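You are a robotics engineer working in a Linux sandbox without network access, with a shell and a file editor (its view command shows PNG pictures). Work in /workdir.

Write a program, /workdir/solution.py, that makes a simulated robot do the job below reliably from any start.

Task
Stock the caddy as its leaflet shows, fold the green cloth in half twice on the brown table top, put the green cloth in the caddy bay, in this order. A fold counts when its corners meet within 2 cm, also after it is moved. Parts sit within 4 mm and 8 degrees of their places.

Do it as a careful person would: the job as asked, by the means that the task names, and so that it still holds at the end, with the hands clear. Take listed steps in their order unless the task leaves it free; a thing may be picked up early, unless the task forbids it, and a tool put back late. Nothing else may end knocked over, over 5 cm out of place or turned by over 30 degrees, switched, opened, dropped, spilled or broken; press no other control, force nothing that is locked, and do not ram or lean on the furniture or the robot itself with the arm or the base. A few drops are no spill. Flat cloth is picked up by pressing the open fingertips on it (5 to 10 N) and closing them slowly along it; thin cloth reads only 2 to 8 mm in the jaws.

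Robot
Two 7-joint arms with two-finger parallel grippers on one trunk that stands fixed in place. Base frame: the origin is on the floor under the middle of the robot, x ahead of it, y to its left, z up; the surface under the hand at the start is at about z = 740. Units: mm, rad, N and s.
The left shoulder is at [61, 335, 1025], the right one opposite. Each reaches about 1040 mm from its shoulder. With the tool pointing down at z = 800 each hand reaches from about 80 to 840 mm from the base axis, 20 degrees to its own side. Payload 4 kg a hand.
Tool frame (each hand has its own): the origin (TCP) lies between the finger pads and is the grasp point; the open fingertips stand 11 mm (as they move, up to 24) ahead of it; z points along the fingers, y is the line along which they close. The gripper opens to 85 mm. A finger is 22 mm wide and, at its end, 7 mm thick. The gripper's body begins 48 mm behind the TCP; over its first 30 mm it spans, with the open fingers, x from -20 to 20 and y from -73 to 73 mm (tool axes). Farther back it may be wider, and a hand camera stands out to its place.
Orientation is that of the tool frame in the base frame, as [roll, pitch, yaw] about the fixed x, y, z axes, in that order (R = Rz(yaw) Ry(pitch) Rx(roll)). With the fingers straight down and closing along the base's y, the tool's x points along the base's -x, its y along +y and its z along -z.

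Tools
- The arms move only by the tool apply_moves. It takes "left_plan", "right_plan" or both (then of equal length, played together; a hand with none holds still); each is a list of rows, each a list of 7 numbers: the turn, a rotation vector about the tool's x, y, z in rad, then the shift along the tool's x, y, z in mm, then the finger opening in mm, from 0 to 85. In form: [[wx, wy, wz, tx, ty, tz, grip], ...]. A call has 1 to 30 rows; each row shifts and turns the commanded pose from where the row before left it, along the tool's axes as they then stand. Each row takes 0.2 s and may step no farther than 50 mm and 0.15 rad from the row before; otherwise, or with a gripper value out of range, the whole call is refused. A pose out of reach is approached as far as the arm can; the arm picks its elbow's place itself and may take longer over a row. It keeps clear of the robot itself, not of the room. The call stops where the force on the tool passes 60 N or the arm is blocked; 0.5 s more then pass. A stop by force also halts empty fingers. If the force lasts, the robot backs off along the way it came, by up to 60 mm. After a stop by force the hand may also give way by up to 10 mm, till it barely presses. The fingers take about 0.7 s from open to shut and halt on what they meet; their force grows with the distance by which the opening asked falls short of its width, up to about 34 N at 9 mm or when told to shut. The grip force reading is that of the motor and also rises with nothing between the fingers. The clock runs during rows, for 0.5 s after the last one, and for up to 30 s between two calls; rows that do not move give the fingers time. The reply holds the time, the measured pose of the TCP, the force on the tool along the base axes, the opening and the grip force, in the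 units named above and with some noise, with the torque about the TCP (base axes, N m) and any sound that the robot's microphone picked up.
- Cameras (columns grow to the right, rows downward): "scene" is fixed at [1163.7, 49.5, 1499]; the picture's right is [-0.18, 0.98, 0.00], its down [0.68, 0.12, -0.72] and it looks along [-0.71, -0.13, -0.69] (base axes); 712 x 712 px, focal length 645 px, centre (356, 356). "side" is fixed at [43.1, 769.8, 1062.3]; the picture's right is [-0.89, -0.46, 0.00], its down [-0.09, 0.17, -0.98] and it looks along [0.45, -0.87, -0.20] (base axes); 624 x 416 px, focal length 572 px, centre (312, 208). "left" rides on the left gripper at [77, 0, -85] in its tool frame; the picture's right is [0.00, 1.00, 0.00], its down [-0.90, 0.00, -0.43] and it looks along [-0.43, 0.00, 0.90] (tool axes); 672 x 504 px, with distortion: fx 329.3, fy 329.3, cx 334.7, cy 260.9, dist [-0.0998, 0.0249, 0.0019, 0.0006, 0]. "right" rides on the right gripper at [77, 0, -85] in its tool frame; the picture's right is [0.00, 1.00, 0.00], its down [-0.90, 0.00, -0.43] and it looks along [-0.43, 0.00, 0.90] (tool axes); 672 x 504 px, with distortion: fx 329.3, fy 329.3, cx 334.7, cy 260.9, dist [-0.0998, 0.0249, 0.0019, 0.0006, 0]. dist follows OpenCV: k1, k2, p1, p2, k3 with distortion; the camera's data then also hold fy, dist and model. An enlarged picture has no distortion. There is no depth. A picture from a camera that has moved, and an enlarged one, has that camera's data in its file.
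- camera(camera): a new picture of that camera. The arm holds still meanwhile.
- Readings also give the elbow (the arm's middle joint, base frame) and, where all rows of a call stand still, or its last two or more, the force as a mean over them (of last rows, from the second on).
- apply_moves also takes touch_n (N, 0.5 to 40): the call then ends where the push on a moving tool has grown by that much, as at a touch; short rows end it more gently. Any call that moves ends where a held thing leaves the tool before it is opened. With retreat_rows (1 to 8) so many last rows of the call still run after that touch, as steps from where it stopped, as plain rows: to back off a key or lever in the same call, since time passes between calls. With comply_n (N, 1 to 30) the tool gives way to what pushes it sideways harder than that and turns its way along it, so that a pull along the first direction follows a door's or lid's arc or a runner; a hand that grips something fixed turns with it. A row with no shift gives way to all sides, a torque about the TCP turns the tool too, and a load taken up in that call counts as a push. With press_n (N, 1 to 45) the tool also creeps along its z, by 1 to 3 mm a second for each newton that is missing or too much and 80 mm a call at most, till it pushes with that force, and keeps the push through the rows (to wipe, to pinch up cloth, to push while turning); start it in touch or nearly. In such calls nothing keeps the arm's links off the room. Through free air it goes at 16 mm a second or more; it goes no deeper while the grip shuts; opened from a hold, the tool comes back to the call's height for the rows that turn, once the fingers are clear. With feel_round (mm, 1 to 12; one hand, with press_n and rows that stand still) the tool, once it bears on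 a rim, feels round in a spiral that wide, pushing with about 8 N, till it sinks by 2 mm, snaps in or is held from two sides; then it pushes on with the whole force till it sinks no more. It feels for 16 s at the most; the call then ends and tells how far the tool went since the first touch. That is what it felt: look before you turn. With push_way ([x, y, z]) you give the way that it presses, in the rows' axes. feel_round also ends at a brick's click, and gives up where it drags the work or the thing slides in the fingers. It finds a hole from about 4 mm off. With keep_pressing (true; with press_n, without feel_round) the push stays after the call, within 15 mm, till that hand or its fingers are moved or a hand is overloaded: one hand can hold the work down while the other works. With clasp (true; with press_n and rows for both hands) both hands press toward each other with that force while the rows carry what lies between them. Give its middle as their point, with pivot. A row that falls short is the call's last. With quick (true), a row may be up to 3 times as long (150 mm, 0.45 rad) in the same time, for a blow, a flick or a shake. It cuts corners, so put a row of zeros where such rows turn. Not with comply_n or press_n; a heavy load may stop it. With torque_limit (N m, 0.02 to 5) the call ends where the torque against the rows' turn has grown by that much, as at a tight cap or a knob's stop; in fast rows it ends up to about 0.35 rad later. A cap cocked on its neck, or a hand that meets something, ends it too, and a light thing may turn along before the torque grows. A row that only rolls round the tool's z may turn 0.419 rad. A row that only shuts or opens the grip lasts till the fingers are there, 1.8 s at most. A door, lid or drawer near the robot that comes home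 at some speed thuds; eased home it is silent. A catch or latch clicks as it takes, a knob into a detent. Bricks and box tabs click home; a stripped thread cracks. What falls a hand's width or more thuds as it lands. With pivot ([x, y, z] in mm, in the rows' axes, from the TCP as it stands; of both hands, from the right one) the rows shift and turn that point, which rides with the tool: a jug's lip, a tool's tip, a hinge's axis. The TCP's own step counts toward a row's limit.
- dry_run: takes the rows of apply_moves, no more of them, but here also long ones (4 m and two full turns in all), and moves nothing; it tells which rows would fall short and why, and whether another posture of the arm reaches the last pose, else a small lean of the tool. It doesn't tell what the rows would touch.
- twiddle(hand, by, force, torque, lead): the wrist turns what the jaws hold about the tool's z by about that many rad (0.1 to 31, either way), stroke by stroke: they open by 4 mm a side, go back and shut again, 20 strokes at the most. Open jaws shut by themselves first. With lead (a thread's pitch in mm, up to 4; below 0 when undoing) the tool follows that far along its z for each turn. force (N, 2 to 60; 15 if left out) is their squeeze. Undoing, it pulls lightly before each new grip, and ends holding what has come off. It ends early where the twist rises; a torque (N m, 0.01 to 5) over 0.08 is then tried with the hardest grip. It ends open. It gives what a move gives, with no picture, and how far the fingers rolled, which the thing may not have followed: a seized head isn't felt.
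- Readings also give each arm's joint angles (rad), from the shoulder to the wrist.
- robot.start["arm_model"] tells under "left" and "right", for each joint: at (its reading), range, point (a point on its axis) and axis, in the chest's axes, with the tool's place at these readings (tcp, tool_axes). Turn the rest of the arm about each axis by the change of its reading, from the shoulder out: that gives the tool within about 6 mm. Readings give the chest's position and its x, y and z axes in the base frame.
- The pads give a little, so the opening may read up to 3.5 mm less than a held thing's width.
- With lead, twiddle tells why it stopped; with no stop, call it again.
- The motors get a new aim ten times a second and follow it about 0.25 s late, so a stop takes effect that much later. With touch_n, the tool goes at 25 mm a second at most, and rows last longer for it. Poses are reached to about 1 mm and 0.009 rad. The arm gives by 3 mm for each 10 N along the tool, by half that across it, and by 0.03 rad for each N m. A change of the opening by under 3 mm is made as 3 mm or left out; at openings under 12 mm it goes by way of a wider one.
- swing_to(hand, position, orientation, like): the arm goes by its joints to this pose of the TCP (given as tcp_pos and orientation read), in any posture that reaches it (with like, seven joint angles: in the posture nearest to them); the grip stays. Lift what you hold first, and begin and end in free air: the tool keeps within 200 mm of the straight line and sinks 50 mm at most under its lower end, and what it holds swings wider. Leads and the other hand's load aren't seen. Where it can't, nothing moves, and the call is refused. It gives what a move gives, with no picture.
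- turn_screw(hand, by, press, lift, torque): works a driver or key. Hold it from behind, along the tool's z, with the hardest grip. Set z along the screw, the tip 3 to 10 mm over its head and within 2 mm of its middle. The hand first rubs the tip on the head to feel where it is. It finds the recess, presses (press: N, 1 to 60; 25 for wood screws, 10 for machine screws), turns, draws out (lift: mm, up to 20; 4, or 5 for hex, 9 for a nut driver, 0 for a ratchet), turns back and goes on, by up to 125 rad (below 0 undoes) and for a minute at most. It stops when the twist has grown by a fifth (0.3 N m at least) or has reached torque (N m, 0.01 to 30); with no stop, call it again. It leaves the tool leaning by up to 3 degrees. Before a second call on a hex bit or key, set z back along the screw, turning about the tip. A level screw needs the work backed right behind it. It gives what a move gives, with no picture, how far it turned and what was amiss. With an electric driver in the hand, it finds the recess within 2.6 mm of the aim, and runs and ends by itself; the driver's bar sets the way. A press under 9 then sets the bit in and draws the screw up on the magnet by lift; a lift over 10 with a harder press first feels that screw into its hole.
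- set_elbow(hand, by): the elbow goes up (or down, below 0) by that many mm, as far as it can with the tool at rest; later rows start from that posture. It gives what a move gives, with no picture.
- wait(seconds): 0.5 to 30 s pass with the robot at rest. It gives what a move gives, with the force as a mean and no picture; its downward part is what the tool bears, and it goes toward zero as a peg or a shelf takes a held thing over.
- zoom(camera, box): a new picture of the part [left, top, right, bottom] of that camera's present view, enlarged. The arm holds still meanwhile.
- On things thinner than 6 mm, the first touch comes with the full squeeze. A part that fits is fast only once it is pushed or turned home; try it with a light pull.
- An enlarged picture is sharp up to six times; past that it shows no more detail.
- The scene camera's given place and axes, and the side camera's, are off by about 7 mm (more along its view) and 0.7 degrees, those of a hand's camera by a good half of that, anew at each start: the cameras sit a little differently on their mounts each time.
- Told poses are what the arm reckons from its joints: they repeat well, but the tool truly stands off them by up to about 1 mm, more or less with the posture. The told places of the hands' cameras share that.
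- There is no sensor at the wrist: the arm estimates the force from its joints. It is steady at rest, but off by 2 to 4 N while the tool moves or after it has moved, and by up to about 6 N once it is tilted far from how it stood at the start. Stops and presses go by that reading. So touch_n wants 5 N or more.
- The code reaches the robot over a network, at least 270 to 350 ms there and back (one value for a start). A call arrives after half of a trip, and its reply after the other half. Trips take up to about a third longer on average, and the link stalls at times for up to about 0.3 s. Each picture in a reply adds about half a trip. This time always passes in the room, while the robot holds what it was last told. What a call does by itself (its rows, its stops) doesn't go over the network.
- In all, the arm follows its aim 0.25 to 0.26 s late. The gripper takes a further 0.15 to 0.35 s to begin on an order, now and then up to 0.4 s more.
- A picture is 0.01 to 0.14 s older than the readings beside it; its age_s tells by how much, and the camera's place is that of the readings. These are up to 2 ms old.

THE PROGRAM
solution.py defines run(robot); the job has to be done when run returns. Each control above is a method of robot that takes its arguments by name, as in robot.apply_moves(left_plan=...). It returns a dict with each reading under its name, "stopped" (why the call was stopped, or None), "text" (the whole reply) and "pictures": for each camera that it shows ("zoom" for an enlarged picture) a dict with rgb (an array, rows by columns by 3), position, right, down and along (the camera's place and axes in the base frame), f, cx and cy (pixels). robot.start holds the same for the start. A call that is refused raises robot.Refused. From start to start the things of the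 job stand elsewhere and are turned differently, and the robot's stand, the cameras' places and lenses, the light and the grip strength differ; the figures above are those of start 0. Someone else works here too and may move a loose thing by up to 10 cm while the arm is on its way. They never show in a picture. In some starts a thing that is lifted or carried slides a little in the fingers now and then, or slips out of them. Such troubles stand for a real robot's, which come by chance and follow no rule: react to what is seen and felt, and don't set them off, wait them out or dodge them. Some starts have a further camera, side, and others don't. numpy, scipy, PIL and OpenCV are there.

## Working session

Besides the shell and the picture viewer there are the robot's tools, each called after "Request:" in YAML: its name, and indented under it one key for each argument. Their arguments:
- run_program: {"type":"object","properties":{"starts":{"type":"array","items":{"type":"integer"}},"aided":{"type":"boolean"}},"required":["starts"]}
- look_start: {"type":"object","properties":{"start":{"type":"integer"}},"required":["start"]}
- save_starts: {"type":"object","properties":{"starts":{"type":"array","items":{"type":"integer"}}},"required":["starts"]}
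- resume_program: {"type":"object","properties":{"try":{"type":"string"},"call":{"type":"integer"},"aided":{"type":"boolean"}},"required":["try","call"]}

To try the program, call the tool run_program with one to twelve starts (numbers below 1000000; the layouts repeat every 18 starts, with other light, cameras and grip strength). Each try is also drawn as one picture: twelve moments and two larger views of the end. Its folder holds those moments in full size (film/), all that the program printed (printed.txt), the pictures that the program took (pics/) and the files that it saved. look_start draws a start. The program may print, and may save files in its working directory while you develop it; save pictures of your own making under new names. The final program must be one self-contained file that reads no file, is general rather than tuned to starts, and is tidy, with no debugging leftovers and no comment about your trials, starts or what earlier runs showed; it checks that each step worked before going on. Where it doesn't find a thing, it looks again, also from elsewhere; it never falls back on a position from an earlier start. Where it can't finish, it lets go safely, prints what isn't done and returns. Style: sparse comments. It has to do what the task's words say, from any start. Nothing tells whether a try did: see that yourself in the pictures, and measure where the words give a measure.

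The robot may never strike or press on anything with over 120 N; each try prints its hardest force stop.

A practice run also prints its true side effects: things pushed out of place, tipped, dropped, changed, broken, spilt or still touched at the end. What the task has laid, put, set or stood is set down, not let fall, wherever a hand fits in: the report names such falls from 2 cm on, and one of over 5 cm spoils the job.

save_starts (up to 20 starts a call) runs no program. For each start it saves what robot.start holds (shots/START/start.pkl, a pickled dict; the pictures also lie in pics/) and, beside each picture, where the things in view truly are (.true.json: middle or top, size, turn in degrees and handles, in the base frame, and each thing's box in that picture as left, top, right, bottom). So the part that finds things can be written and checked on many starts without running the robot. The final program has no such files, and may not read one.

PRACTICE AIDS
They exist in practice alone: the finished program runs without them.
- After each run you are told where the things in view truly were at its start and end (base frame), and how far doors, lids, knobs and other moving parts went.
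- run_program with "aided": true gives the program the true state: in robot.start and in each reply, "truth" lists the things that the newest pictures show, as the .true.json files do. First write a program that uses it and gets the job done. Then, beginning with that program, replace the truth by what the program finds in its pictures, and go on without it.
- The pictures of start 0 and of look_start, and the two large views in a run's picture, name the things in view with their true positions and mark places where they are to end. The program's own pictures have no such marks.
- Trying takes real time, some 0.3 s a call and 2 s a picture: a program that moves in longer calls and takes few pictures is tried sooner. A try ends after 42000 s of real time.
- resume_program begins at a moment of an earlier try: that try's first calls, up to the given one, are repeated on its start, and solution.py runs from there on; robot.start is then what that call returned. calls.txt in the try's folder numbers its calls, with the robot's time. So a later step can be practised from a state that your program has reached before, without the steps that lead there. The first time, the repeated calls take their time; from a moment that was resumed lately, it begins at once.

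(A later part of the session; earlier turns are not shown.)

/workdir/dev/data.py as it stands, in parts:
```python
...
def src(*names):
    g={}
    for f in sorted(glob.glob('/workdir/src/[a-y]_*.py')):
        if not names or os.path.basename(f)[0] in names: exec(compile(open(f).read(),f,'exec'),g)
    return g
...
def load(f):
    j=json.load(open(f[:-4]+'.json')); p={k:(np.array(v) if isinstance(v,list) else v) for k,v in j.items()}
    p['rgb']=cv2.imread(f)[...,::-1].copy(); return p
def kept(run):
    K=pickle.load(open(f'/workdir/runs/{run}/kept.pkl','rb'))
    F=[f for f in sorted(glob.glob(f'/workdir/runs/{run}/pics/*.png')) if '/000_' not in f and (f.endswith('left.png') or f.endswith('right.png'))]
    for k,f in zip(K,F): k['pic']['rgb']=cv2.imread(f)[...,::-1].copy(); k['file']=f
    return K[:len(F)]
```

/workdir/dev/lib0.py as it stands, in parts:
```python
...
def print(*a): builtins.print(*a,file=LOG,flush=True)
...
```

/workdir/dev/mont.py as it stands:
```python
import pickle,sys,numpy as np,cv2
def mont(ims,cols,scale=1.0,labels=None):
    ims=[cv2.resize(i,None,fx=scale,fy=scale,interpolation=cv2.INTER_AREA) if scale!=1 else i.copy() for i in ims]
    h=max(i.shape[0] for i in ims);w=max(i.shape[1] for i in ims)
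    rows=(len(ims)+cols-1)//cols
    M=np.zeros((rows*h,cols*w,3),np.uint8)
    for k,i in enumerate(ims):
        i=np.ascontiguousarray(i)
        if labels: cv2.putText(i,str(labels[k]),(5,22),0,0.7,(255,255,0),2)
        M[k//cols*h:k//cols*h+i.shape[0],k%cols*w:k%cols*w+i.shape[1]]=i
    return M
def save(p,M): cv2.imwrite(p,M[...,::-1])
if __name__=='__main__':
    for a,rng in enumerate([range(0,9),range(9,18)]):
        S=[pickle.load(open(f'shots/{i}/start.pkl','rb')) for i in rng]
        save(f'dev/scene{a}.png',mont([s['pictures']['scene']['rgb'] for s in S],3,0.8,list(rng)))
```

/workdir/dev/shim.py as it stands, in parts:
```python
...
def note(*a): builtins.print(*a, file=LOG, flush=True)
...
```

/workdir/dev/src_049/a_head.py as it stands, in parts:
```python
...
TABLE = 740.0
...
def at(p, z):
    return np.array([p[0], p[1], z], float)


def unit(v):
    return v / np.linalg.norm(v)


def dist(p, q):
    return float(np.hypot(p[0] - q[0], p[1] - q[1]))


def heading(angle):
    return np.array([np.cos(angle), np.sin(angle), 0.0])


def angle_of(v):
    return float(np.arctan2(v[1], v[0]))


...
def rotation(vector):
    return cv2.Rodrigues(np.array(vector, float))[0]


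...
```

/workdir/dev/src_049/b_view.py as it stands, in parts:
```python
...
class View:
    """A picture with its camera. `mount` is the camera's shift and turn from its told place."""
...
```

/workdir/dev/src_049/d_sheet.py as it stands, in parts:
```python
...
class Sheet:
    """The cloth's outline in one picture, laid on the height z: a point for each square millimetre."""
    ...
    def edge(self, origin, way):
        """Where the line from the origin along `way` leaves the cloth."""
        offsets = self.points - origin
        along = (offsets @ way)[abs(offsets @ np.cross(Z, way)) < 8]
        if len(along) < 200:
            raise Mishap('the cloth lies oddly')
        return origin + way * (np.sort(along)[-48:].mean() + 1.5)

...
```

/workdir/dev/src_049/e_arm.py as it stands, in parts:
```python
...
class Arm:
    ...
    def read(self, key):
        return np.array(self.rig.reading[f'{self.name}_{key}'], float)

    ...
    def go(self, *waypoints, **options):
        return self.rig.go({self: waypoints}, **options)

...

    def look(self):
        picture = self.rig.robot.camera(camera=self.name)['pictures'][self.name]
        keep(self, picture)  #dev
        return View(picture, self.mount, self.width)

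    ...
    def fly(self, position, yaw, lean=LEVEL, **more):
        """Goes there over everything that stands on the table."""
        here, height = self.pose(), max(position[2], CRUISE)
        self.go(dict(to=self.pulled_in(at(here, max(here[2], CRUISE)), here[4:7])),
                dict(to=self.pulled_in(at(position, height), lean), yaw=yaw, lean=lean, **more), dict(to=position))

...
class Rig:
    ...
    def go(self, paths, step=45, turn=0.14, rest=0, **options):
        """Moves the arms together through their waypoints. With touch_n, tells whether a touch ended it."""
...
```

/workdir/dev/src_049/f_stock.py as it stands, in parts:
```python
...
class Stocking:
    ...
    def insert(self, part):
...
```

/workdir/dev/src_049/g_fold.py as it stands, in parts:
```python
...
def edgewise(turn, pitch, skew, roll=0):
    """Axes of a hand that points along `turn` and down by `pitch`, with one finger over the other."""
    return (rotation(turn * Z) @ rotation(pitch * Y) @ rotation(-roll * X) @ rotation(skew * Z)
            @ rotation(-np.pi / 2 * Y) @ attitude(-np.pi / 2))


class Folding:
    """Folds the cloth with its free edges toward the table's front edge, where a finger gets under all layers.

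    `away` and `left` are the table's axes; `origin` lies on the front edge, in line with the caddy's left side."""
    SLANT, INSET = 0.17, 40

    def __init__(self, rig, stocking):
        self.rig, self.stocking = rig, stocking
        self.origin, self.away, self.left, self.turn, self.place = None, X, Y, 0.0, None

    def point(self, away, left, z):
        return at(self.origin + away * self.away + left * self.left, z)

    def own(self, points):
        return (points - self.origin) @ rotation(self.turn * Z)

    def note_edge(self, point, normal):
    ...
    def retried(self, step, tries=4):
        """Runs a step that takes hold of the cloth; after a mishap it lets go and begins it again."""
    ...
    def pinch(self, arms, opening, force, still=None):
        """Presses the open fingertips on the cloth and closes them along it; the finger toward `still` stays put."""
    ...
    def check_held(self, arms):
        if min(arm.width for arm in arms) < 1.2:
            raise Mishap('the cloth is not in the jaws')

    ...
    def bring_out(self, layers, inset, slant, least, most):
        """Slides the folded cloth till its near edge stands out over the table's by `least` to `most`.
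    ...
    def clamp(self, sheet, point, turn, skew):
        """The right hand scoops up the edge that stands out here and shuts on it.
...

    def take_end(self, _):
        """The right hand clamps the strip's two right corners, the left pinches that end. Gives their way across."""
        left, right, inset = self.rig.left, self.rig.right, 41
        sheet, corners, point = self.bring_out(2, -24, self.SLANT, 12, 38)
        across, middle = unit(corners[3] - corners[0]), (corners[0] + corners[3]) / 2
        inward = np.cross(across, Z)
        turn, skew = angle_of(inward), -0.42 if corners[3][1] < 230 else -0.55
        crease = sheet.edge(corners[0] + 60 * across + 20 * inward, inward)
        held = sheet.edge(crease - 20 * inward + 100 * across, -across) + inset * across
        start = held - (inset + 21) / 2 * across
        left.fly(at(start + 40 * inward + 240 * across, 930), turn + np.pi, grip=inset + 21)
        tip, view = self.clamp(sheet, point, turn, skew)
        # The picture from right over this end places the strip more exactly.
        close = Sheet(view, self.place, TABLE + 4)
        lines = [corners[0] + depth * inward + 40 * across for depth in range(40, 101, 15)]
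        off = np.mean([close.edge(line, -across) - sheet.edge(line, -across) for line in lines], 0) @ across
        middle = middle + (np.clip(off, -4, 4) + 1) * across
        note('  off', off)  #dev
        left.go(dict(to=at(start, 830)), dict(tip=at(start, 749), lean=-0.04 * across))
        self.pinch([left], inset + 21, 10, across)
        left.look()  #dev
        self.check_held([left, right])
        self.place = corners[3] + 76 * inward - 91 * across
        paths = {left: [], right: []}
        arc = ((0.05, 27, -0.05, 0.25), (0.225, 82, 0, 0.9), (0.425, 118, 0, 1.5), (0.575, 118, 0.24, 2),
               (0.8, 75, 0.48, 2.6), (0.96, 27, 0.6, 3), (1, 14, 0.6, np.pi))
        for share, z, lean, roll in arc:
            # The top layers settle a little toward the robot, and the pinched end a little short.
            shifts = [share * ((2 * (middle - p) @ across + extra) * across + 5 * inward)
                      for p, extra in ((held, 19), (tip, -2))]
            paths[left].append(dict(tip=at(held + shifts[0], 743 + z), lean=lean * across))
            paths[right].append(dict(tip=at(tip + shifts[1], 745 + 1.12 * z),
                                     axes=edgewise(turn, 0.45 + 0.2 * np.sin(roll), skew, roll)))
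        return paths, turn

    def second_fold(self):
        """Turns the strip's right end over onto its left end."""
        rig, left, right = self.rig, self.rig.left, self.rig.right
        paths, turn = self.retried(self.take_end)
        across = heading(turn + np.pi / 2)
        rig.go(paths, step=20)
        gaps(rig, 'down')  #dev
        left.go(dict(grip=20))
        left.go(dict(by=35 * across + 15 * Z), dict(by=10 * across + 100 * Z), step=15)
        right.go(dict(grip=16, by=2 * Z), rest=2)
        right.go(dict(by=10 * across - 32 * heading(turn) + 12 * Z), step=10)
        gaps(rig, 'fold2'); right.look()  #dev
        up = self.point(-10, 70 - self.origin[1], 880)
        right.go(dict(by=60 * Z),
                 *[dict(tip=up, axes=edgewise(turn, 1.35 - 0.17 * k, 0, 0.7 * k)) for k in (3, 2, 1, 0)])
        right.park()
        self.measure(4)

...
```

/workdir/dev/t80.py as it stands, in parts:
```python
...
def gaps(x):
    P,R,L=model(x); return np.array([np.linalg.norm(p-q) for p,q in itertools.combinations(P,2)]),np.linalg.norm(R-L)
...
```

```bash
cd /workdir; cat dev/t85.py; python3 dev/t85.py 051
```

```text
import sys,glob,re,ast,numpy as np
np.set_printoptions(precision=0,suppress=True,linewidth=220)
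for r in sorted(glob.glob(f'runs/{sys.argv[1]}_*')):
    L=open(r+'/log.txt').read().splitlines()
    P=[l for l in L if l.startswith('PLAN')]
    if not P: continue
    v=ast.literal_eval('['+P[-1][5:].replace('] [','], [')+']'); across=np.array(v[0]); inward=np.array([across[1],-across[0]]); middle=np.array(v[1])
    i0=max(i for i,l in enumerate(L[:L.index(P[-1])]) if l.startswith('clamped'))
    base=None; row=[]; top=[]
    for l in L[i0:]:
        m=re.match(r'(\w+) (\[\[.*\]\]) \[',l)
        if not m: continue
        C=np.array(ast.literal_eval(m[2]),float)[:,:2]; Q=np.c_[(C-middle)@inward,(C-middle)@across]
        b=Q[2:].mean(0)
        if base is None: base=b; row.append('base %4.1f,%5.1f top0 %4.1f,%6.1f |'%(*b,*Q[:2].mean(0)))
        elif m[1] not in ('pushed','hung','over','laid','bay','clamped'): row.append('%2.0f,%2.0f'%tuple(b-base))
        if m[1] in ('down','leftoff','opened','fold2'): top.append('%s %4.1f,%4.1f'%(m[1],*(Q[:2].mean(0)-base)))
        if m[1]=='fold2': top.append('REL %4.1f,%4.1f'%tuple(Q[:2].mean(0)-b))
        if m[1]=='bay': d=C[:2].mean(0)-C[2:].mean(0); top.append('bay %4.1f,%4.1f'%(-d[1],d[0]))
    print(r[-3:],int(r[-3:])%18,*row); print('       ',' | '.join(top),[l.strip()[:9] for l in L if l.startswith('  off')])
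print('arrived pressed closed pinched arc0..6 down leftoff opened fold2   (inward, across)')
439 7 base  1.5,183.7 top0  2.7,-180.0 |  0, 0  0, 0  4,-4  4,-4  4,-4  6,-1  7,-0  7,-0  7,-0  6,-1  5,-1  5,-1  5,-1  5,-1  5,-1
        down  7.3,-7.5 | leftoff  3.6,-6.5 | opened -0.4,-4.1 | fold2 -1.1, 0.3 | REL -6.2, 1.0 | bay -3.0, 0.5 ['off -0.50']
441 9 base  0.4,184.2 top0 -1.5,-179.5 |  0, 0  1,-1  5,-4  5,-4  5,-4  6,-3  6,-2  6,-2  6,-2  6,-2  5,-1  5,-1  5,-1  5,-1  5,-1
        down  3.9,-9.0 | leftoff  3.9,-9.0 | opened  1.8,-4.8 | fold2  0.1,-3.5 | REL -5.2,-2.3 | bay  1.0, 1.5 ['off 0.668']
445 13 base  1.7,184.3 top0  2.1,-179.6 |  0, 0  0, 0  3,-4  3,-4  3,-4  5,-1  5,-1  5,-1  5,-1  5,-1  4,-0  4,-0  4,-0  5,-0  5,-0
        down  5.8,-8.2 | leftoff  5.8,-8.2 | opened  3.7,-4.0 | fold2  1.9,-2.2 | REL -2.7,-1.9 | bay  3.0, 3.0 ['off 0.512']
449 17 base -0.1,181.6 top0 -3.1,-181.8 |  0, 0  0, 0  3,-4  6,-7  6,-7  9,-3  9,-2 10,-1 10,-1 10,-1  8,-2  8,-2  7,-2  7,-2  7,-2
        down  2.6,-3.6 | leftoff -0.7,-2.1 | opened -2.8, 5.1 | fold2 -3.4, 5.5 | REL -10.8, 7.4 | bay -4.0,13.0 ['off -0.14']
450 0 base  1.5,183.8 top0 -0.2,-180.0 |  0, 0  0,-1  5,-6  5,-6  5,-6  8,-2  8,-1  8,-1  8,-1  8,-1  7,-1  7,-1  7,-2  7,-1  7,-1
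        down  6.3,-7.6 | leftoff  2.3,-8.2 | opened -2.2,-2.4 | fold2 -3.8,-1.6 | REL -11.1,-0.2 | bay -8.0, 3.5 ['off -1.02']
451 1 base -0.5,181.9 top0 -0.4,-180.8 |  0, 0  0, 0 -0,-1 -0,-1 -0,-1  2, 2  2, 2  2, 2  2, 2 -1, 2 -6, 1 -6, 1 -7,-0 -7,-0 -7,-0
        down  7.2,-6.9 | leftoff  0.1,-3.5 | opened -2.6,-2.5 | fold2 -4.9,-0.8 | REL  1.6,-0.7 | bay  5.5, 2.0 ['off -0.93']
452 2 base  1.0,180.9 top0 -5.0,-182.0 |  0, 0  0, 0  4,-3  4,-3  4,-3  7, 0  7, 1  7, 1  7, 1  7, 1  7, 1  7, 1  7, 1  7, 1  7, 1
        down  1.6,-3.8 | leftoff -2.0,-3.3 | opened -4.4, 5.4 | fold2 -6.3, 5.1 | REL -13.3, 4.1 | bay -6.0, 9.5 ['off 0.176']
455 5 base  2.4,183.4 top0 -3.9,-180.2 |  0, 0  0,-1  7,-7  7,-7  7,-7 10,-2 11,-0 11,-0 11,-0 11,-0 11, 0 11, 0 11,-0 11, 0 12, 0
        down  1.4,-9.4 | leftoff -5.1,-6.8 | opened -5.7, 0.7 | fold2 -7.5, 3.0 | REL -19.1, 2.8 | bay -13.5, 4.5 ['off -1.95']
457 7 base -0.5,180.5 top0 -4.3,-182.8 |  0, 0  0, 0  4,-3  4,-3  4,-3  7, 1  8, 2  8, 2  8, 2  7, 2  6, 3  6, 3  6, 3  6, 3  6, 3
        down  4.0,-2.9 | leftoff -0.0,-3.0 | opened -0.2, 4.5 | fold2 -2.0, 6.3 | REL -8.1, 3.2 | bay  1.5,11.5 ['off -0.82']
469 1 base -1.1,182.9 top0 -1.6,-180.0 |  0, 0  0, 0  1,-3  1,-3  1,-3  3,-1  3,-1  3,-1  3,-1  3,-1  3,-1  3,-1  3,-1  3,-1  3,-1
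        down  9.1,-9.7 | leftoff -0.6,-6.2 | opened  0.1,-0.5 | fold2 -1.2, 1.3 | REL -3.8, 1.9 | bay  3.0, 5.5 ['off -1.01']
473 5 base -1.6,180.6 top0 -2.9,-183.1 |  0, 0  0, 0  4,-3  4,-3  4,-3  7, 0  7, 0  7, 0  7, 0  7, 0  6, 1  6, 1  5, 1  6, 1  6, 1
        down  7.7,-3.8 | leftoff  2.9,-2.1 | opened  1.6, 5.3 | fold2  0.7, 7.7 | REL -5.2, 6.7 | bay -0.5, 8.0 ['off -0.15']
arrived pressed closed pinched arc0..6 down leftoff opened fold2   (inward, across)
```

```bash
cd /workdir; for k in 86 87 88 89 90; do echo "## t$k"; cat dev/t$k.py; done; ls runs | tail -5; ls runs/051*
```

```text
## t86
import sys; sys.path.insert(0,'dev')
from data import *
ims=[];lab=[]
for n in sys.argv[1:]:
    K=kept(f'051_start{n}')
    i=[j for j,k in enumerate(K) if k['hand']=='left' and k['width']<14]
    for j in i+[i[-1]+1]:
        ims.append(cv2.resize(K[j]['pic']['rgb'],(504,378))); lab.append(f"{n} {j} {K[j]['pos'].round()}")
save('dev/a.png',mont(ims,3,1,lab))
## t87
import sys,re,ast; sys.path.insert(0,'dev')
from data import *
g=src(); g['note']=lambda *a:None; globals().update(g)
np.set_printoptions(precision=1,suppress=True,linewidth=220)
OUT={}
for r in sorted(glob.glob('runs/051_*')):
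    L=open(r+'/log.txt').read().splitlines()
    P=[l for l in L if l.startswith('PLAN')]
    if not P: continue
    v=ast.literal_eval('['+P[-1][5:].replace('] [','], [')+']')
    tr=lambda t:np.array(ast.literal_eval(re.match(r'(\w+) (\[\[.*\]\]) \[',[l for l in L if l.startswith(t)][0])[2]),float)
    K=kept(r[5:]); i=[j for j,k in enumerate(K) if k['hand']=='left' and k['width']<14]
    V=lambda j:View(K[j]['pic'],K[j]['mount'],K[j]['width'])
    jr=[j for j in range(i[0]) if K[j]['hand']=='right' and K[j]['width']>80 and K[j]['pos'][2]>880][-1]
    jl=[j for j in range(jr) if K[j]['hand']=='left'][-1]
    place=at(v[1],740)+70*X
    S=[Sheet(V(j),place,744) for j in (jl,jr,i[2])]
    OUT[r[-3:]]=dict(S=[(s.points,s.corners(-0.16)) for s in S],fold1=tr('fold1'),clamped=tr('clamped'),arc=tr('arc3'),fold2=tr('fold2'),plan=v)
pickle.dump(OUT,open('dev/t87.pkl','wb'))
## t88
import sys; sys.path.insert(0,'dev')
from data import *
g=src(); g['note']=lambda *a:None; globals().update(g)
np.set_printoptions(precision=1,suppress=True,linewidth=220)
R=[]
for n,o in pickle.load(open('dev/t87.pkl','rb')).items():
    S=[]
    for p,c in o['S']:
        s=Sheet.__new__(Sheet); s.points=p; S.append(s)
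    C,CR,CL=[c for p,c in o['S']]
    across=unit(C[2]-C[1]); inward=np.cross(across,Z); f=lambda p:np.array([p@inward,p@across])
    T=o['fold1']; top=T[:2].mean(0); base=T[2:].mean(0); mid=o['arc'][2:].mean(0); top2=o['clamped'][:2].mean(0)
    e=lambda s,c,k:np.mean([s.edge(c-d*inward-k*50*across,k*across) for d in range(50,111,15)],0)
    a2=unit(CL[2]-CL[3]); a1=unit(C[2]-C[3])
    row=[(base-top)@inward,*f(top2-C[1]),*f(top2-CR[1]),(top2-e(S[0],C[1],-1))@across,(top2-e(S[1],C[1],-1))@across,*f(base-C[2]),*f(base-C[3]),*f(mid-CL[2]),*f(mid-CL[3]),57.3*np.cross(a1,a2)[2],*f(CL[3]-C[3]),*f(mid-base)]
    R.append(row); print(n,' '.join('%6.1f'%x for x in row))
print('      skew | top-C1 (left) | top-C1 (right)| edge L, R  | base-C2      | base-C3     | mid-CL2      | mid-CL3    | rot | seen move | true move')
R=np.array(R); print('   ',' '.join('%6.1f'%x for x in np.nanmean(R,0))); print('   ',' '.join('%6.1f'%x for x in np.nanstd(R,0)))
## t89
import sys,re,ast; sys.path.insert(0,'dev')
from data import *
g=src(); g['note']=lambda *a:None; globals().update(g)
np.set_printoptions(precision=1,suppress=True,linewidth=220)
R=[]
for r in sorted(glob.glob('runs/04[38]_*'))+sorted(glob.glob('runs/051_*')):
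    L=open(r+'/log.txt').read().splitlines()
    if not any(l.startswith('fold2') for l in L): continue
    T=np.array(ast.literal_eval(re.match(r'(\w+) (\[\[.*\]\]) \[',[l for l in L if l.startswith('clamped')][0])[2]),float)
    K=kept(r[5:]); i=[j for j,k in enumerate(K) if k['hand']=='left' and k['width']<14]
    V=lambda j:View(K[j]['pic'],K[j]['mount'],K[j]['width'])
    jr=[j for j in range(i[0]) if K[j]['hand']=='right' and K[j]['width']>80 and K[j]['pos'][2]>880][-1]
    jl=[j for j in range(jr) if K[j]['hand']=='left'][-1]
    S=[Sheet(V(j),at(T.mean(0),740)+70*X,744) for j in (jl,jr)]; C=S[0].corners(0)
    across=unit(C[2]-C[1]); inward=np.cross(across,Z); f=lambda p:np.array([p@inward,p@across])
    top=T[:2].mean(0); base=T[2:].mean(0)
    e=lambda s,c,k:np.mean([s.edge(c-d*inward-k*50*across,k*across) for d in range(50,111,15)],0)
    row=[*f(top-C[0]),*f(top-C[1]),*f(top-C[3]),(top-C[2])@across,(top-e(S[0],C[1],-1))@across,(top-e(S[1],C[1],-1))@across,*f(base-C[3]),(top-(C[1]+C[2])/2)@across]
    R.append(row); print(r[5:8],r[-3:],' '.join('%6.1f'%x for x in row))
print('         top-C0       | top-C1      | top-C3      | -C2  | edge L, R   | base-C3    | crease middle')
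R=np.array(R); np.save('dev/t89.npy',R); print('       ',' '.join('%6.1f'%x for x in np.nanmean(R,0))); print('       ',' '.join('%6.1f'%x for x in np.nanstd(R,0)))
print('mix',np.std(R[:,5]+R[:,8])/2,np.std(R[:,5]+R[:,7])/2,np.std(R[:,11]+R[:,8])/2)
## t90
import sys; sys.path.insert(0,'dev')
from data import *
g=src(); g['note']=print; globals().update(g)
K=kept('051_start435'); ims=[]
V=[View(K[j]['pic'],K[j]['mount'],K[j]['width']) for j in (14,15,16)]
part=leaflet_parts()[1]; T=K[16]['truth']; c=T['blue caddy']; caddy=Caddy(*c['centre'][:2],np.radians(98+90))
foot=at(T['roller sleeve']['centre'],740)
pose=spot_part(V,part,caddy); print(pose)
for v in V:
    print([round(evidence(v,part,*p),2) for p in ((foot,Z),pose)],[round(flanks(v,part,*p),2) for p in ((foot,Z),pose)])
    im=v.rgb.astype(np.uint8).copy()
    for p,col in (((foot,Z),(255,0,0)),(pose,(0,0,255))): cv2.polylines(im,[v.hull(part.rims(*p)).astype(np.int32)],True,col,1)
    ims.append(im)
save('dev/a.png',mont(ims,3,0.8,['a','b','c']))
051_start452
051_start455
051_start457
051_start469
051_start473
runs/051_start435:
calls.txt
film
film.png
kept.pkl
log.txt
pics
printed.txt
solution.py

runs/051_start439:
calls.txt
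film
film.png
kept.pkl
log.txt
pics
printed.txt
solution.py

runs/051_start441:
calls.txt
film
film.png
kept.pkl
log.txt
pics
printed.txt
solution.py

runs/051_start445:
calls.txt
film
film.png
kept.pkl
log.txt
pics
printed.txt
solution.py

runs/051_start449:
calls.txt
film
film.png
kept.pkl
log.txt
pics
printed.txt
solution.py

runs/051_start450:
calls.txt
film
film.png
kept.pkl
log.txt
pics
printed.txt
solution.py

runs/051_start451:
calls.txt
film
film.png
kept.pkl
log.txt
pics
printed.txt
solution.py

runs/051_start452:
calls.txt
film
film.png
kept.pkl
log.txt
pics
printed.txt
solution.py

runs/051_start455:
calls.txt
film
film.png
kept.pkl
log.txt
pics
printed.txt
solution.py

runs/051_start457:
calls.txt
film
film.png
kept.pkl
log.txt
pics
printed.txt
solution.py

runs/051_start469:
calls.txt
film
film.png
kept.pkl
log.txt
pics
printed.txt
solution.py

runs/051_start473:
calls.txt
film
film.png
kept.pkl
log.txt
pics
printed.txt
solution.py
```

```bash
cd /workdir; python3 dev/t88.py; python3 -c "
import numpy as np
np.set_printoptions(precision=1,suppress=True,linewidth=220)
R=np.load('dev/t89.npy'); print('top-C0 | top-C1 | top-C3 | -C2 | edge L, R | base-C3 | crease middle'); print(np.nanmean(R,0)); print(np.nanstd(R,0))"; cat dev/data.py
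```

```text
439   -2.0 -146.7  -11.1 -150.8  -12.6  -10.0   -9.6 -150.5  -13.9   -0.3   -2.0 -149.5   -3.9   -0.3   -0.2   -3.1    6.7   -2.3    6.7   -0.4
441   -1.7 -147.4  -10.0 -152.1  -12.6   -9.1   -9.7 -150.5  -13.3   -1.1   -0.4 -149.1   -6.0   -1.6   -0.2   -2.6    6.9   -2.2    6.4   -1.9
445   -2.6 -146.4   -9.9 -151.1  -12.4   -8.9   -9.4 -149.9  -13.2    0.1   -1.2 -148.3   -6.6    nan    nan    nan    nan    nan    4.8   -1.2
449   -7.1 -144.7   -9.2 -152.1  -12.1   -8.5   -8.3 -152.2  -13.6   -1.5   -1.1 -149.7   -1.1   -0.1    0.1   -4.3    8.5   -2.5    9.9   -1.2
450   -2.7 -146.5   -9.6 -152.3  -10.4   -8.5   -7.6 -150.6  -13.1    0.0   -0.6 -148.9   -2.0    0.4    0.1   -4.0    8.0   -1.7    8.3   -1.1
451   -4.9 -146.2  -14.1 -151.2  -16.5  -12.6  -11.7 -152.4  -13.0   -2.0   -1.9 -150.8   -8.2   -2.5   -0.9   -1.4    2.2    0.9    1.7    1.8
452   -5.4 -145.5   -9.5 -151.5  -12.2   -8.4   -8.6 -150.4  -14.1   -0.4   -1.4 -148.2   -1.5   -0.1    0.1   -4.2    6.6   -0.3    6.9    1.2
455   -1.5 -147.4  -10.5 -150.7   -9.6   -9.7   -7.9 -149.7  -14.4    0.6   -1.7 -148.7    2.2    0.9   -0.5   -5.8   10.4   -1.5   10.7   -0.2
457   -5.9 -147.2  -11.2 -153.3  -12.7  -10.3   -9.6 -152.0  -15.1   -1.7   -2.5 -149.9   -1.4    nan    nan    nan    nan    nan    7.7    2.5
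469   -4.1 -147.6  -12.9 -151.1  -14.2  -11.2  -10.2 -152.5  -11.6   -2.4   -0.4 -151.9   -7.3   -2.8   -0.2   -1.5    3.6   -0.8    3.1   -0.5
473   -4.8 -148.1  -11.4 -153.1  -14.1  -10.6  -10.5 -153.3  -16.2   -2.8   -3.1 -150.8   -6.4   -2.1   -2.3   -3.4    5.9   -0.6    6.6    0.2
      skew | top-C1 (left) | top-C1 (right)| edge L, R  | base-C2      | base-C3     | mid-CL2      | mid-CL3    | rot | seen move | true move
      -3.9 -146.7  -10.9 -151.7  -12.7   -9.8   -9.4 -151.3  -13.8   -1.0   -1.5 -149.6   -3.8   -0.9   -0.4   -3.4    6.5   -1.2    6.6   -0.1
       1.8    0.9    1.4    0.9    1.8    1.2    1.2    1.2    1.1    1.1    0.8    1.1    3.2    1.3    0.7    1.3    2.3    1.0    2.5    1.3
top-C0 | top-C1 | top-C3 | -C2 | edge L, R | base-C3 | crease middle
[  -1.     3.2 -148.6  -10.9    1.9 -363.1 -377.4   -9.2   -8.9    0.8    0.2 -194.1]
[2.3 2.3 1.2 1.5 1.3 1.2 1.5 1.3 0.9 1.3 1.2 1.1]
import json,glob,pickle,numpy as np,cv2,sys,os
np.set_printoptions(precision=2,suppress=True,linewidth=200)
sys.path.insert(0,'/workdir/dev')
from mont import mont,save
def src(*names):
    g={}
    for f in sorted(glob.glob('/workdir/src/[a-y]_*.py')):
        if not names or os.path.basename(f)[0] in names: exec(compile(open(f).read(),f,'exec'),g)
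    return g
def truth(i):
    T={}
    for f in sorted(glob.glob(f'/workdir/shots/{i}/pics/*.true.json')):
        for t in json.load(open(f))['things']: T[t['name']]=t
    return T
def start(i): return pickle.load(open(f'/workdir/shots/{i}/start.pkl','rb'))
def load(f):
    j=json.load(open(f[:-4]+'.json')); p={k:(np.array(v) if isinstance(v,list) else v) for k,v in j.items()}
    p['rgb']=cv2.imread(f)[...,::-1].copy(); return p
def kept(run):
    K=pickle.load(open(f'/workdir/runs/{run}/kept.pkl','rb'))
    F=[f for f in sorted(glob.glob(f'/workdir/runs/{run}/pics/*.png')) if '/000_' not in f and (f.endswith('left.png') or f.endswith('right.png'))]
    for k,f in zip(K,F): k['pic']['rgb']=cv2.imread(f)[...,::-1].copy(); k['file']=f
    return K[:len(F)]
```

```bash
cd /workdir; cat > dev/t91.py <<'E'
import sys; sys.path.insert(0,'dev')
from data import *
g=src(); g['note']=lambda *a:None; globals().update(g)
ims=[];lab=[]
for n in sys.argv[1:]:
    K=kept(f'051_start{n}')
    i=[j for j,k in enumerate(K) if k['hand']=='left' and k['width']<14]
    j=i[2]; v=View(K[j]['pic'],K[j]['mount'],K[j]['width'])
    im=K[j]['pic']['rgb'].copy(); im[~v.clear]=(im[~v.clear]*0.6+np.array([100,0,0])).astype(np.uint8)
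    ims.append(im); lab.append(f"{n} {j} {K[j]['pos'].round()}")
save('dev/a.png',mont(ims,3,0.8,lab))
E
python3 dev/t91.py 445 457 455 451 449 473
```

```text
(no output)
```

View /workdir/dev/a.png

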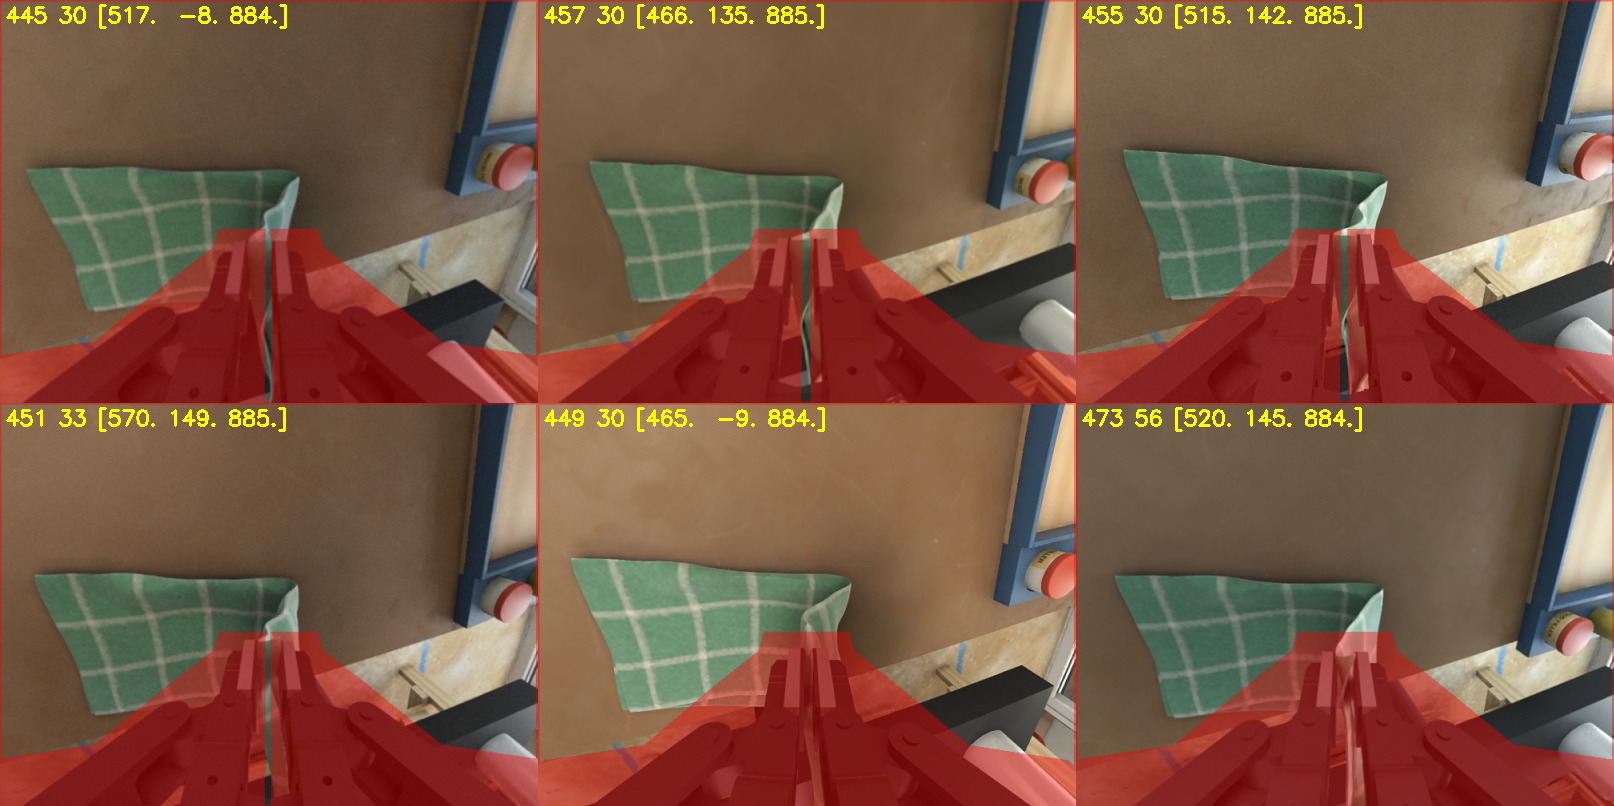

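```bash
cd /workdir; python3 - <<'E'
p='src/g_fold.py'; s=open(p).read()
a=s.index("    def take_end(self, _):"); b=s.index("        gaps(rig, 'down')  #dev")
new='''    def take_end(self, _):
        """The right hand clamps the strip's two right corners, the left pinches that end.

        Gives the strip's corners, and the hands' way across for given corners of its left end."""
        left, right, inset = self.rig.left, self.rig.right, 41
        sheet, corners, point = self.bring_out(2, -24, self.SLANT, 12, 38)
        across = unit(corners[2] - corners[1])
        inward = np.cross(across, Z)
        turn, skew = angle_of(inward), -0.42 if corners[3][1] < 230 else -0.55
        crease = sheet.edge(corners[0] + 60 * across + 20 * inward, inward)
        held = sheet.edge(crease - 20 * inward + 100 * across, -across) + inset * across
        start = held - (inset + 21) / 2 * across
        left.fly(at(start + 40 * inward + 240 * across, 930), turn + np.pi, grip=inset + 21)
        tip, view = self.clamp(sheet, point, turn, skew)
        # The right corners droop over the table's edge, so their place is reckoned from the rest of that side.
        close, lines = Sheet(view, self.place, TABLE + 4), corners[1] - np.outer(range(50, 111, 15), inward)
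        corner = np.mean([close.edge(line + 50 * across, -across) for line in lines], 0) - 69 * inward - 9 * across
        left.go(dict(to=at(start, 830)), dict(tip=at(start, 749), lean=-0.04 * across))
        note('PLAN', across[:2].tolist(), corner[:2].tolist(), held[:2].tolist(), tip[:2].tolist(), start[:2].tolist(), corners[:, :2].round(1).tolist())  #dev
        self.pinch([left], inset + 21, 10, across)
        self.check_held([left, right])
        self.place = corners[3] + 76 * inward - 91 * across

        def paths(far, near):
            swing = rotation(angle_of(far - near) * Z - angle_of(corners[2] - corners[3]) * Z)
            # The pinch has gathered some of the cloth, which comes out again as it is let go.
            shifts = [near - p + swing @ (((p - corner) @ inward + IN) * inward + ((corner - p) @ across + extra) * across)
                      for p, extra in ((held, XH), (tip, XT))]
            note('GOAL', (held + shifts[0])[:2].tolist(), (tip + shifts[1])[:2].tolist(), far[:2].tolist(), near[:2].tolist())  #dev
            return {left: [dict(tip=at(held + share * shifts[0], 743 + z), lean=lean * across)
                           for share, z, lean, _ in self.ARC],
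                    right: [dict(tip=at(tip + share * shifts[1], 745 + 1.12 * z),
                                 axes=edgewise(turn, 0.45 + 0.2 * np.sin(roll), skew, roll))
                            for share, z, _, roll in self.ARC]}

        return corners, paths

    def second_fold(self):
        """Turns the strip's right end over onto its left end."""
        rig, left, right = self.rig, self.rig.left, self.rig.right
        corners, paths = self.retried(self.take_end)
        turn, side = angle_of(corners[2] - corners[1]) - np.pi / 2, corners[2:]
        across = heading(turn + np.pi / 2)
        rig.go({arm: path[:4] for arm, path in paths(*side).items()}, step=20)
        # Pinching and lifting drag the lower half along a little: aim at where it lies now.
        seen = Sheet(left.look(masked=False), self.place, TABLE + 4).corners(self.turn)[2:]
        gaps(rig, 'arc3'); note('  seen', seen - side, dist(*seen) - dist(*side))  #dev
        if abs(dist(*seen) - dist(*side)) < 8 and dist(seen[1], side[1]) < 60:
            side = seen
        rig.go({arm: path[4:] for arm, path in paths(*side).items()}, step=20)
'''
s=s[:a]+new+s[b:]
s=s.replace('''    SLANT, INSET = 0.17, 40
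''','''    SLANT, INSET = 0.17, 40
    # The second fold: share of the way, height, the left hand's lean and the right hand's roll.
    ARC = ((0.05, 27, -0.05, 0.25), (0.225, 82, 0, 0.9), (0.425, 118, 0, 1.5), (0.575, 118, 0.24, 2),
           (0.8, 75, 0.48, 2.6), (0.96, 27, 0.6, 3), (1, 14, 0.6, np.pi))
''')
s=s.replace("class Folding:","IN, XH, XT = -1.2, 19, -5  #dev\n\n\nclass Folding:")
open(p,'w').write(s)
p='src/e_arm.py'; s=open(p).read()
s=s.replace('''    def look(self):''','''    def look(self, masked=True):''').replace("return View(picture, self.mount, self.width)","return View(picture, self.mount, self.width if masked else None)")
open(p,'w').write(s)
E
cat > dev/t92.py <<'E'
# old goals of run 051 in the new (moved) frame, against the outcome
import sys,re,ast; sys.path.insert(0,'dev')
from data import *
g=src(); g['note']=lambda *a:None; globals().update(g)
np.set_printoptions(precision=1,suppress=True,linewidth=220)
R=[]
for r in sorted(glob.glob('runs/051_*')):
    L=open(r+'/log.txt').read().splitlines()
    P=[l for l in L if l.startswith('PLAN')]
    if not P: continue
    v=ast.literal_eval('['+P[-1][5:].replace('] [','], [')+']'); a0,middle,held,tip=[at(x,0) for x in v[:4]]; i0=np.cross(a0,Z)
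    tr=lambda t:np.array(ast.literal_eval(re.match(r'(\w+) (\[\[.*\]\]) \[',[l for l in L if l.startswith(t+' ')][0])[2]),float)
    K=kept(r[5:]); i=[j for j,k in enumerate(K) if k['hand']=='left' and k['width']<14]
    V=lambda j,m=True:View(K[j]['pic'],K[j]['mount'],K[j]['width'] if m else None)
    jr=[j for j in range(i[0]) if K[j]['hand']=='right' and K[j]['width']>80 and K[j]['pos'][2]>880][-1]
    jl=[j for j in range(jr) if K[j]['hand']=='left'][-1]
    place=middle+70*X
    sheet,close,mid=Sheet(V(jl),place,744),Sheet(V(jr),place,744),Sheet(V(i[2],False),place,744)
    C=sheet.corners(0); across=unit(C[2]-C[1]); inward=np.cross(across,Z)
    lines=C[1]-np.outer(range(50,111,15),inward)
    corner=np.mean([close.edge(l+50*across,-across) for l in lines],0)-69*inward-9*across
    far,near=mid.corners(0)[2:]; th=angle_of(far-near)-angle_of(C[2]-C[3]); sw=rotation(th*Z)
    f=lambda p:np.array([p@inward,p@across])
    row=[57.3*th,dist(far,near)-dist(C[2],C[3]),*f(at(tr('clamped')[:2].mean(0)-corner,0)),*f(at(tr('arc3')[2:].mean(0)-near,0))]
    for p,e in ((held,19),(tip,-2)):
        goal=p+(2*(middle-p)@a0+e)*a0+5*i0
        q=f(sw.T@at(goal-near,0)); row+=[q[0]-(p-corner)@inward,q[1]-(corner-p)@across]
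    T=tr('fold2'); row+=[*f(sw.T@at(T[:2].mean(0)-T[2:].mean(0),0))]
    T=tr('bay'); d=T[:2].mean(0)-T[2:].mean(0); row+=[-d[1],d[0]]
    R.append(row); print(r[-3:],' '.join('%6.1f'%x for x in row))
print('       rot   dlen | corner err  |  near err   | held extra  | tip extra   | table       | bay')
R=np.array(R); print('   ',' '.join('%6.1f'%x for x in R.mean(0))); print('   ',' '.join('%6.1f'%x for x in R.std(0)))
E
python3 dev/t92.py
```

```text
439    nan    nan    0.9   -0.3    nan    nan    nan    nan    nan    nan    nan    nan   -3.0    0.5
441   22.0  277.0    0.4   -0.4  230.9  192.4  261.3   64.4  272.4   83.3   -5.7   -0.3    1.0    1.5
445    nan    nan    1.2   -0.1    nan    nan    nan    nan    nan    nan    nan    nan    3.0    3.0
449   -4.2   -2.0    2.9    1.0    1.3    2.2   -6.5   38.0   -6.7    4.1  -11.4    6.4   -4.0   13.0
450   21.9  283.6    1.1    1.6  239.1  197.6  269.1   70.5  278.2   89.0  -10.4    3.8   -8.0    3.5
451   23.3  277.9    1.4   -2.4  228.8  194.8  264.6   55.3  276.2   76.6    1.2   -1.3    5.5    2.0
452    nan    nan    2.1    0.7    nan    nan    nan    nan    nan    nan    nan    nan   -6.0    9.5
455   20.2  290.6    0.3    1.4  250.7  194.3  273.5   78.2  280.5   92.8  -17.1    9.0  -13.5    4.5
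457   21.9  262.6    0.6   -0.3  218.9  188.8  248.2   72.4  255.8   89.8   -6.4    5.9    1.5   11.5
469   25.8  240.7    0.0   -0.9  186.1  192.3  224.7   56.5  238.8   83.5   -2.6    3.4    3.0    5.5
473    nan    nan   -0.7   -1.2    nan    nan    nan    nan    nan    nan    nan    nan   -0.5    8.0
       rot   dlen | corner err  |  near err   | held extra  | tip extra   | table       | bay
       nan    nan    0.9   -0.1    nan    nan    nan    nan    nan    nan    nan    nan   -1.9    5.7
       nan    nan    1.0    1.2    nan    nan    nan    nan    nan    nan    nan    nan    5.4    4.0
```

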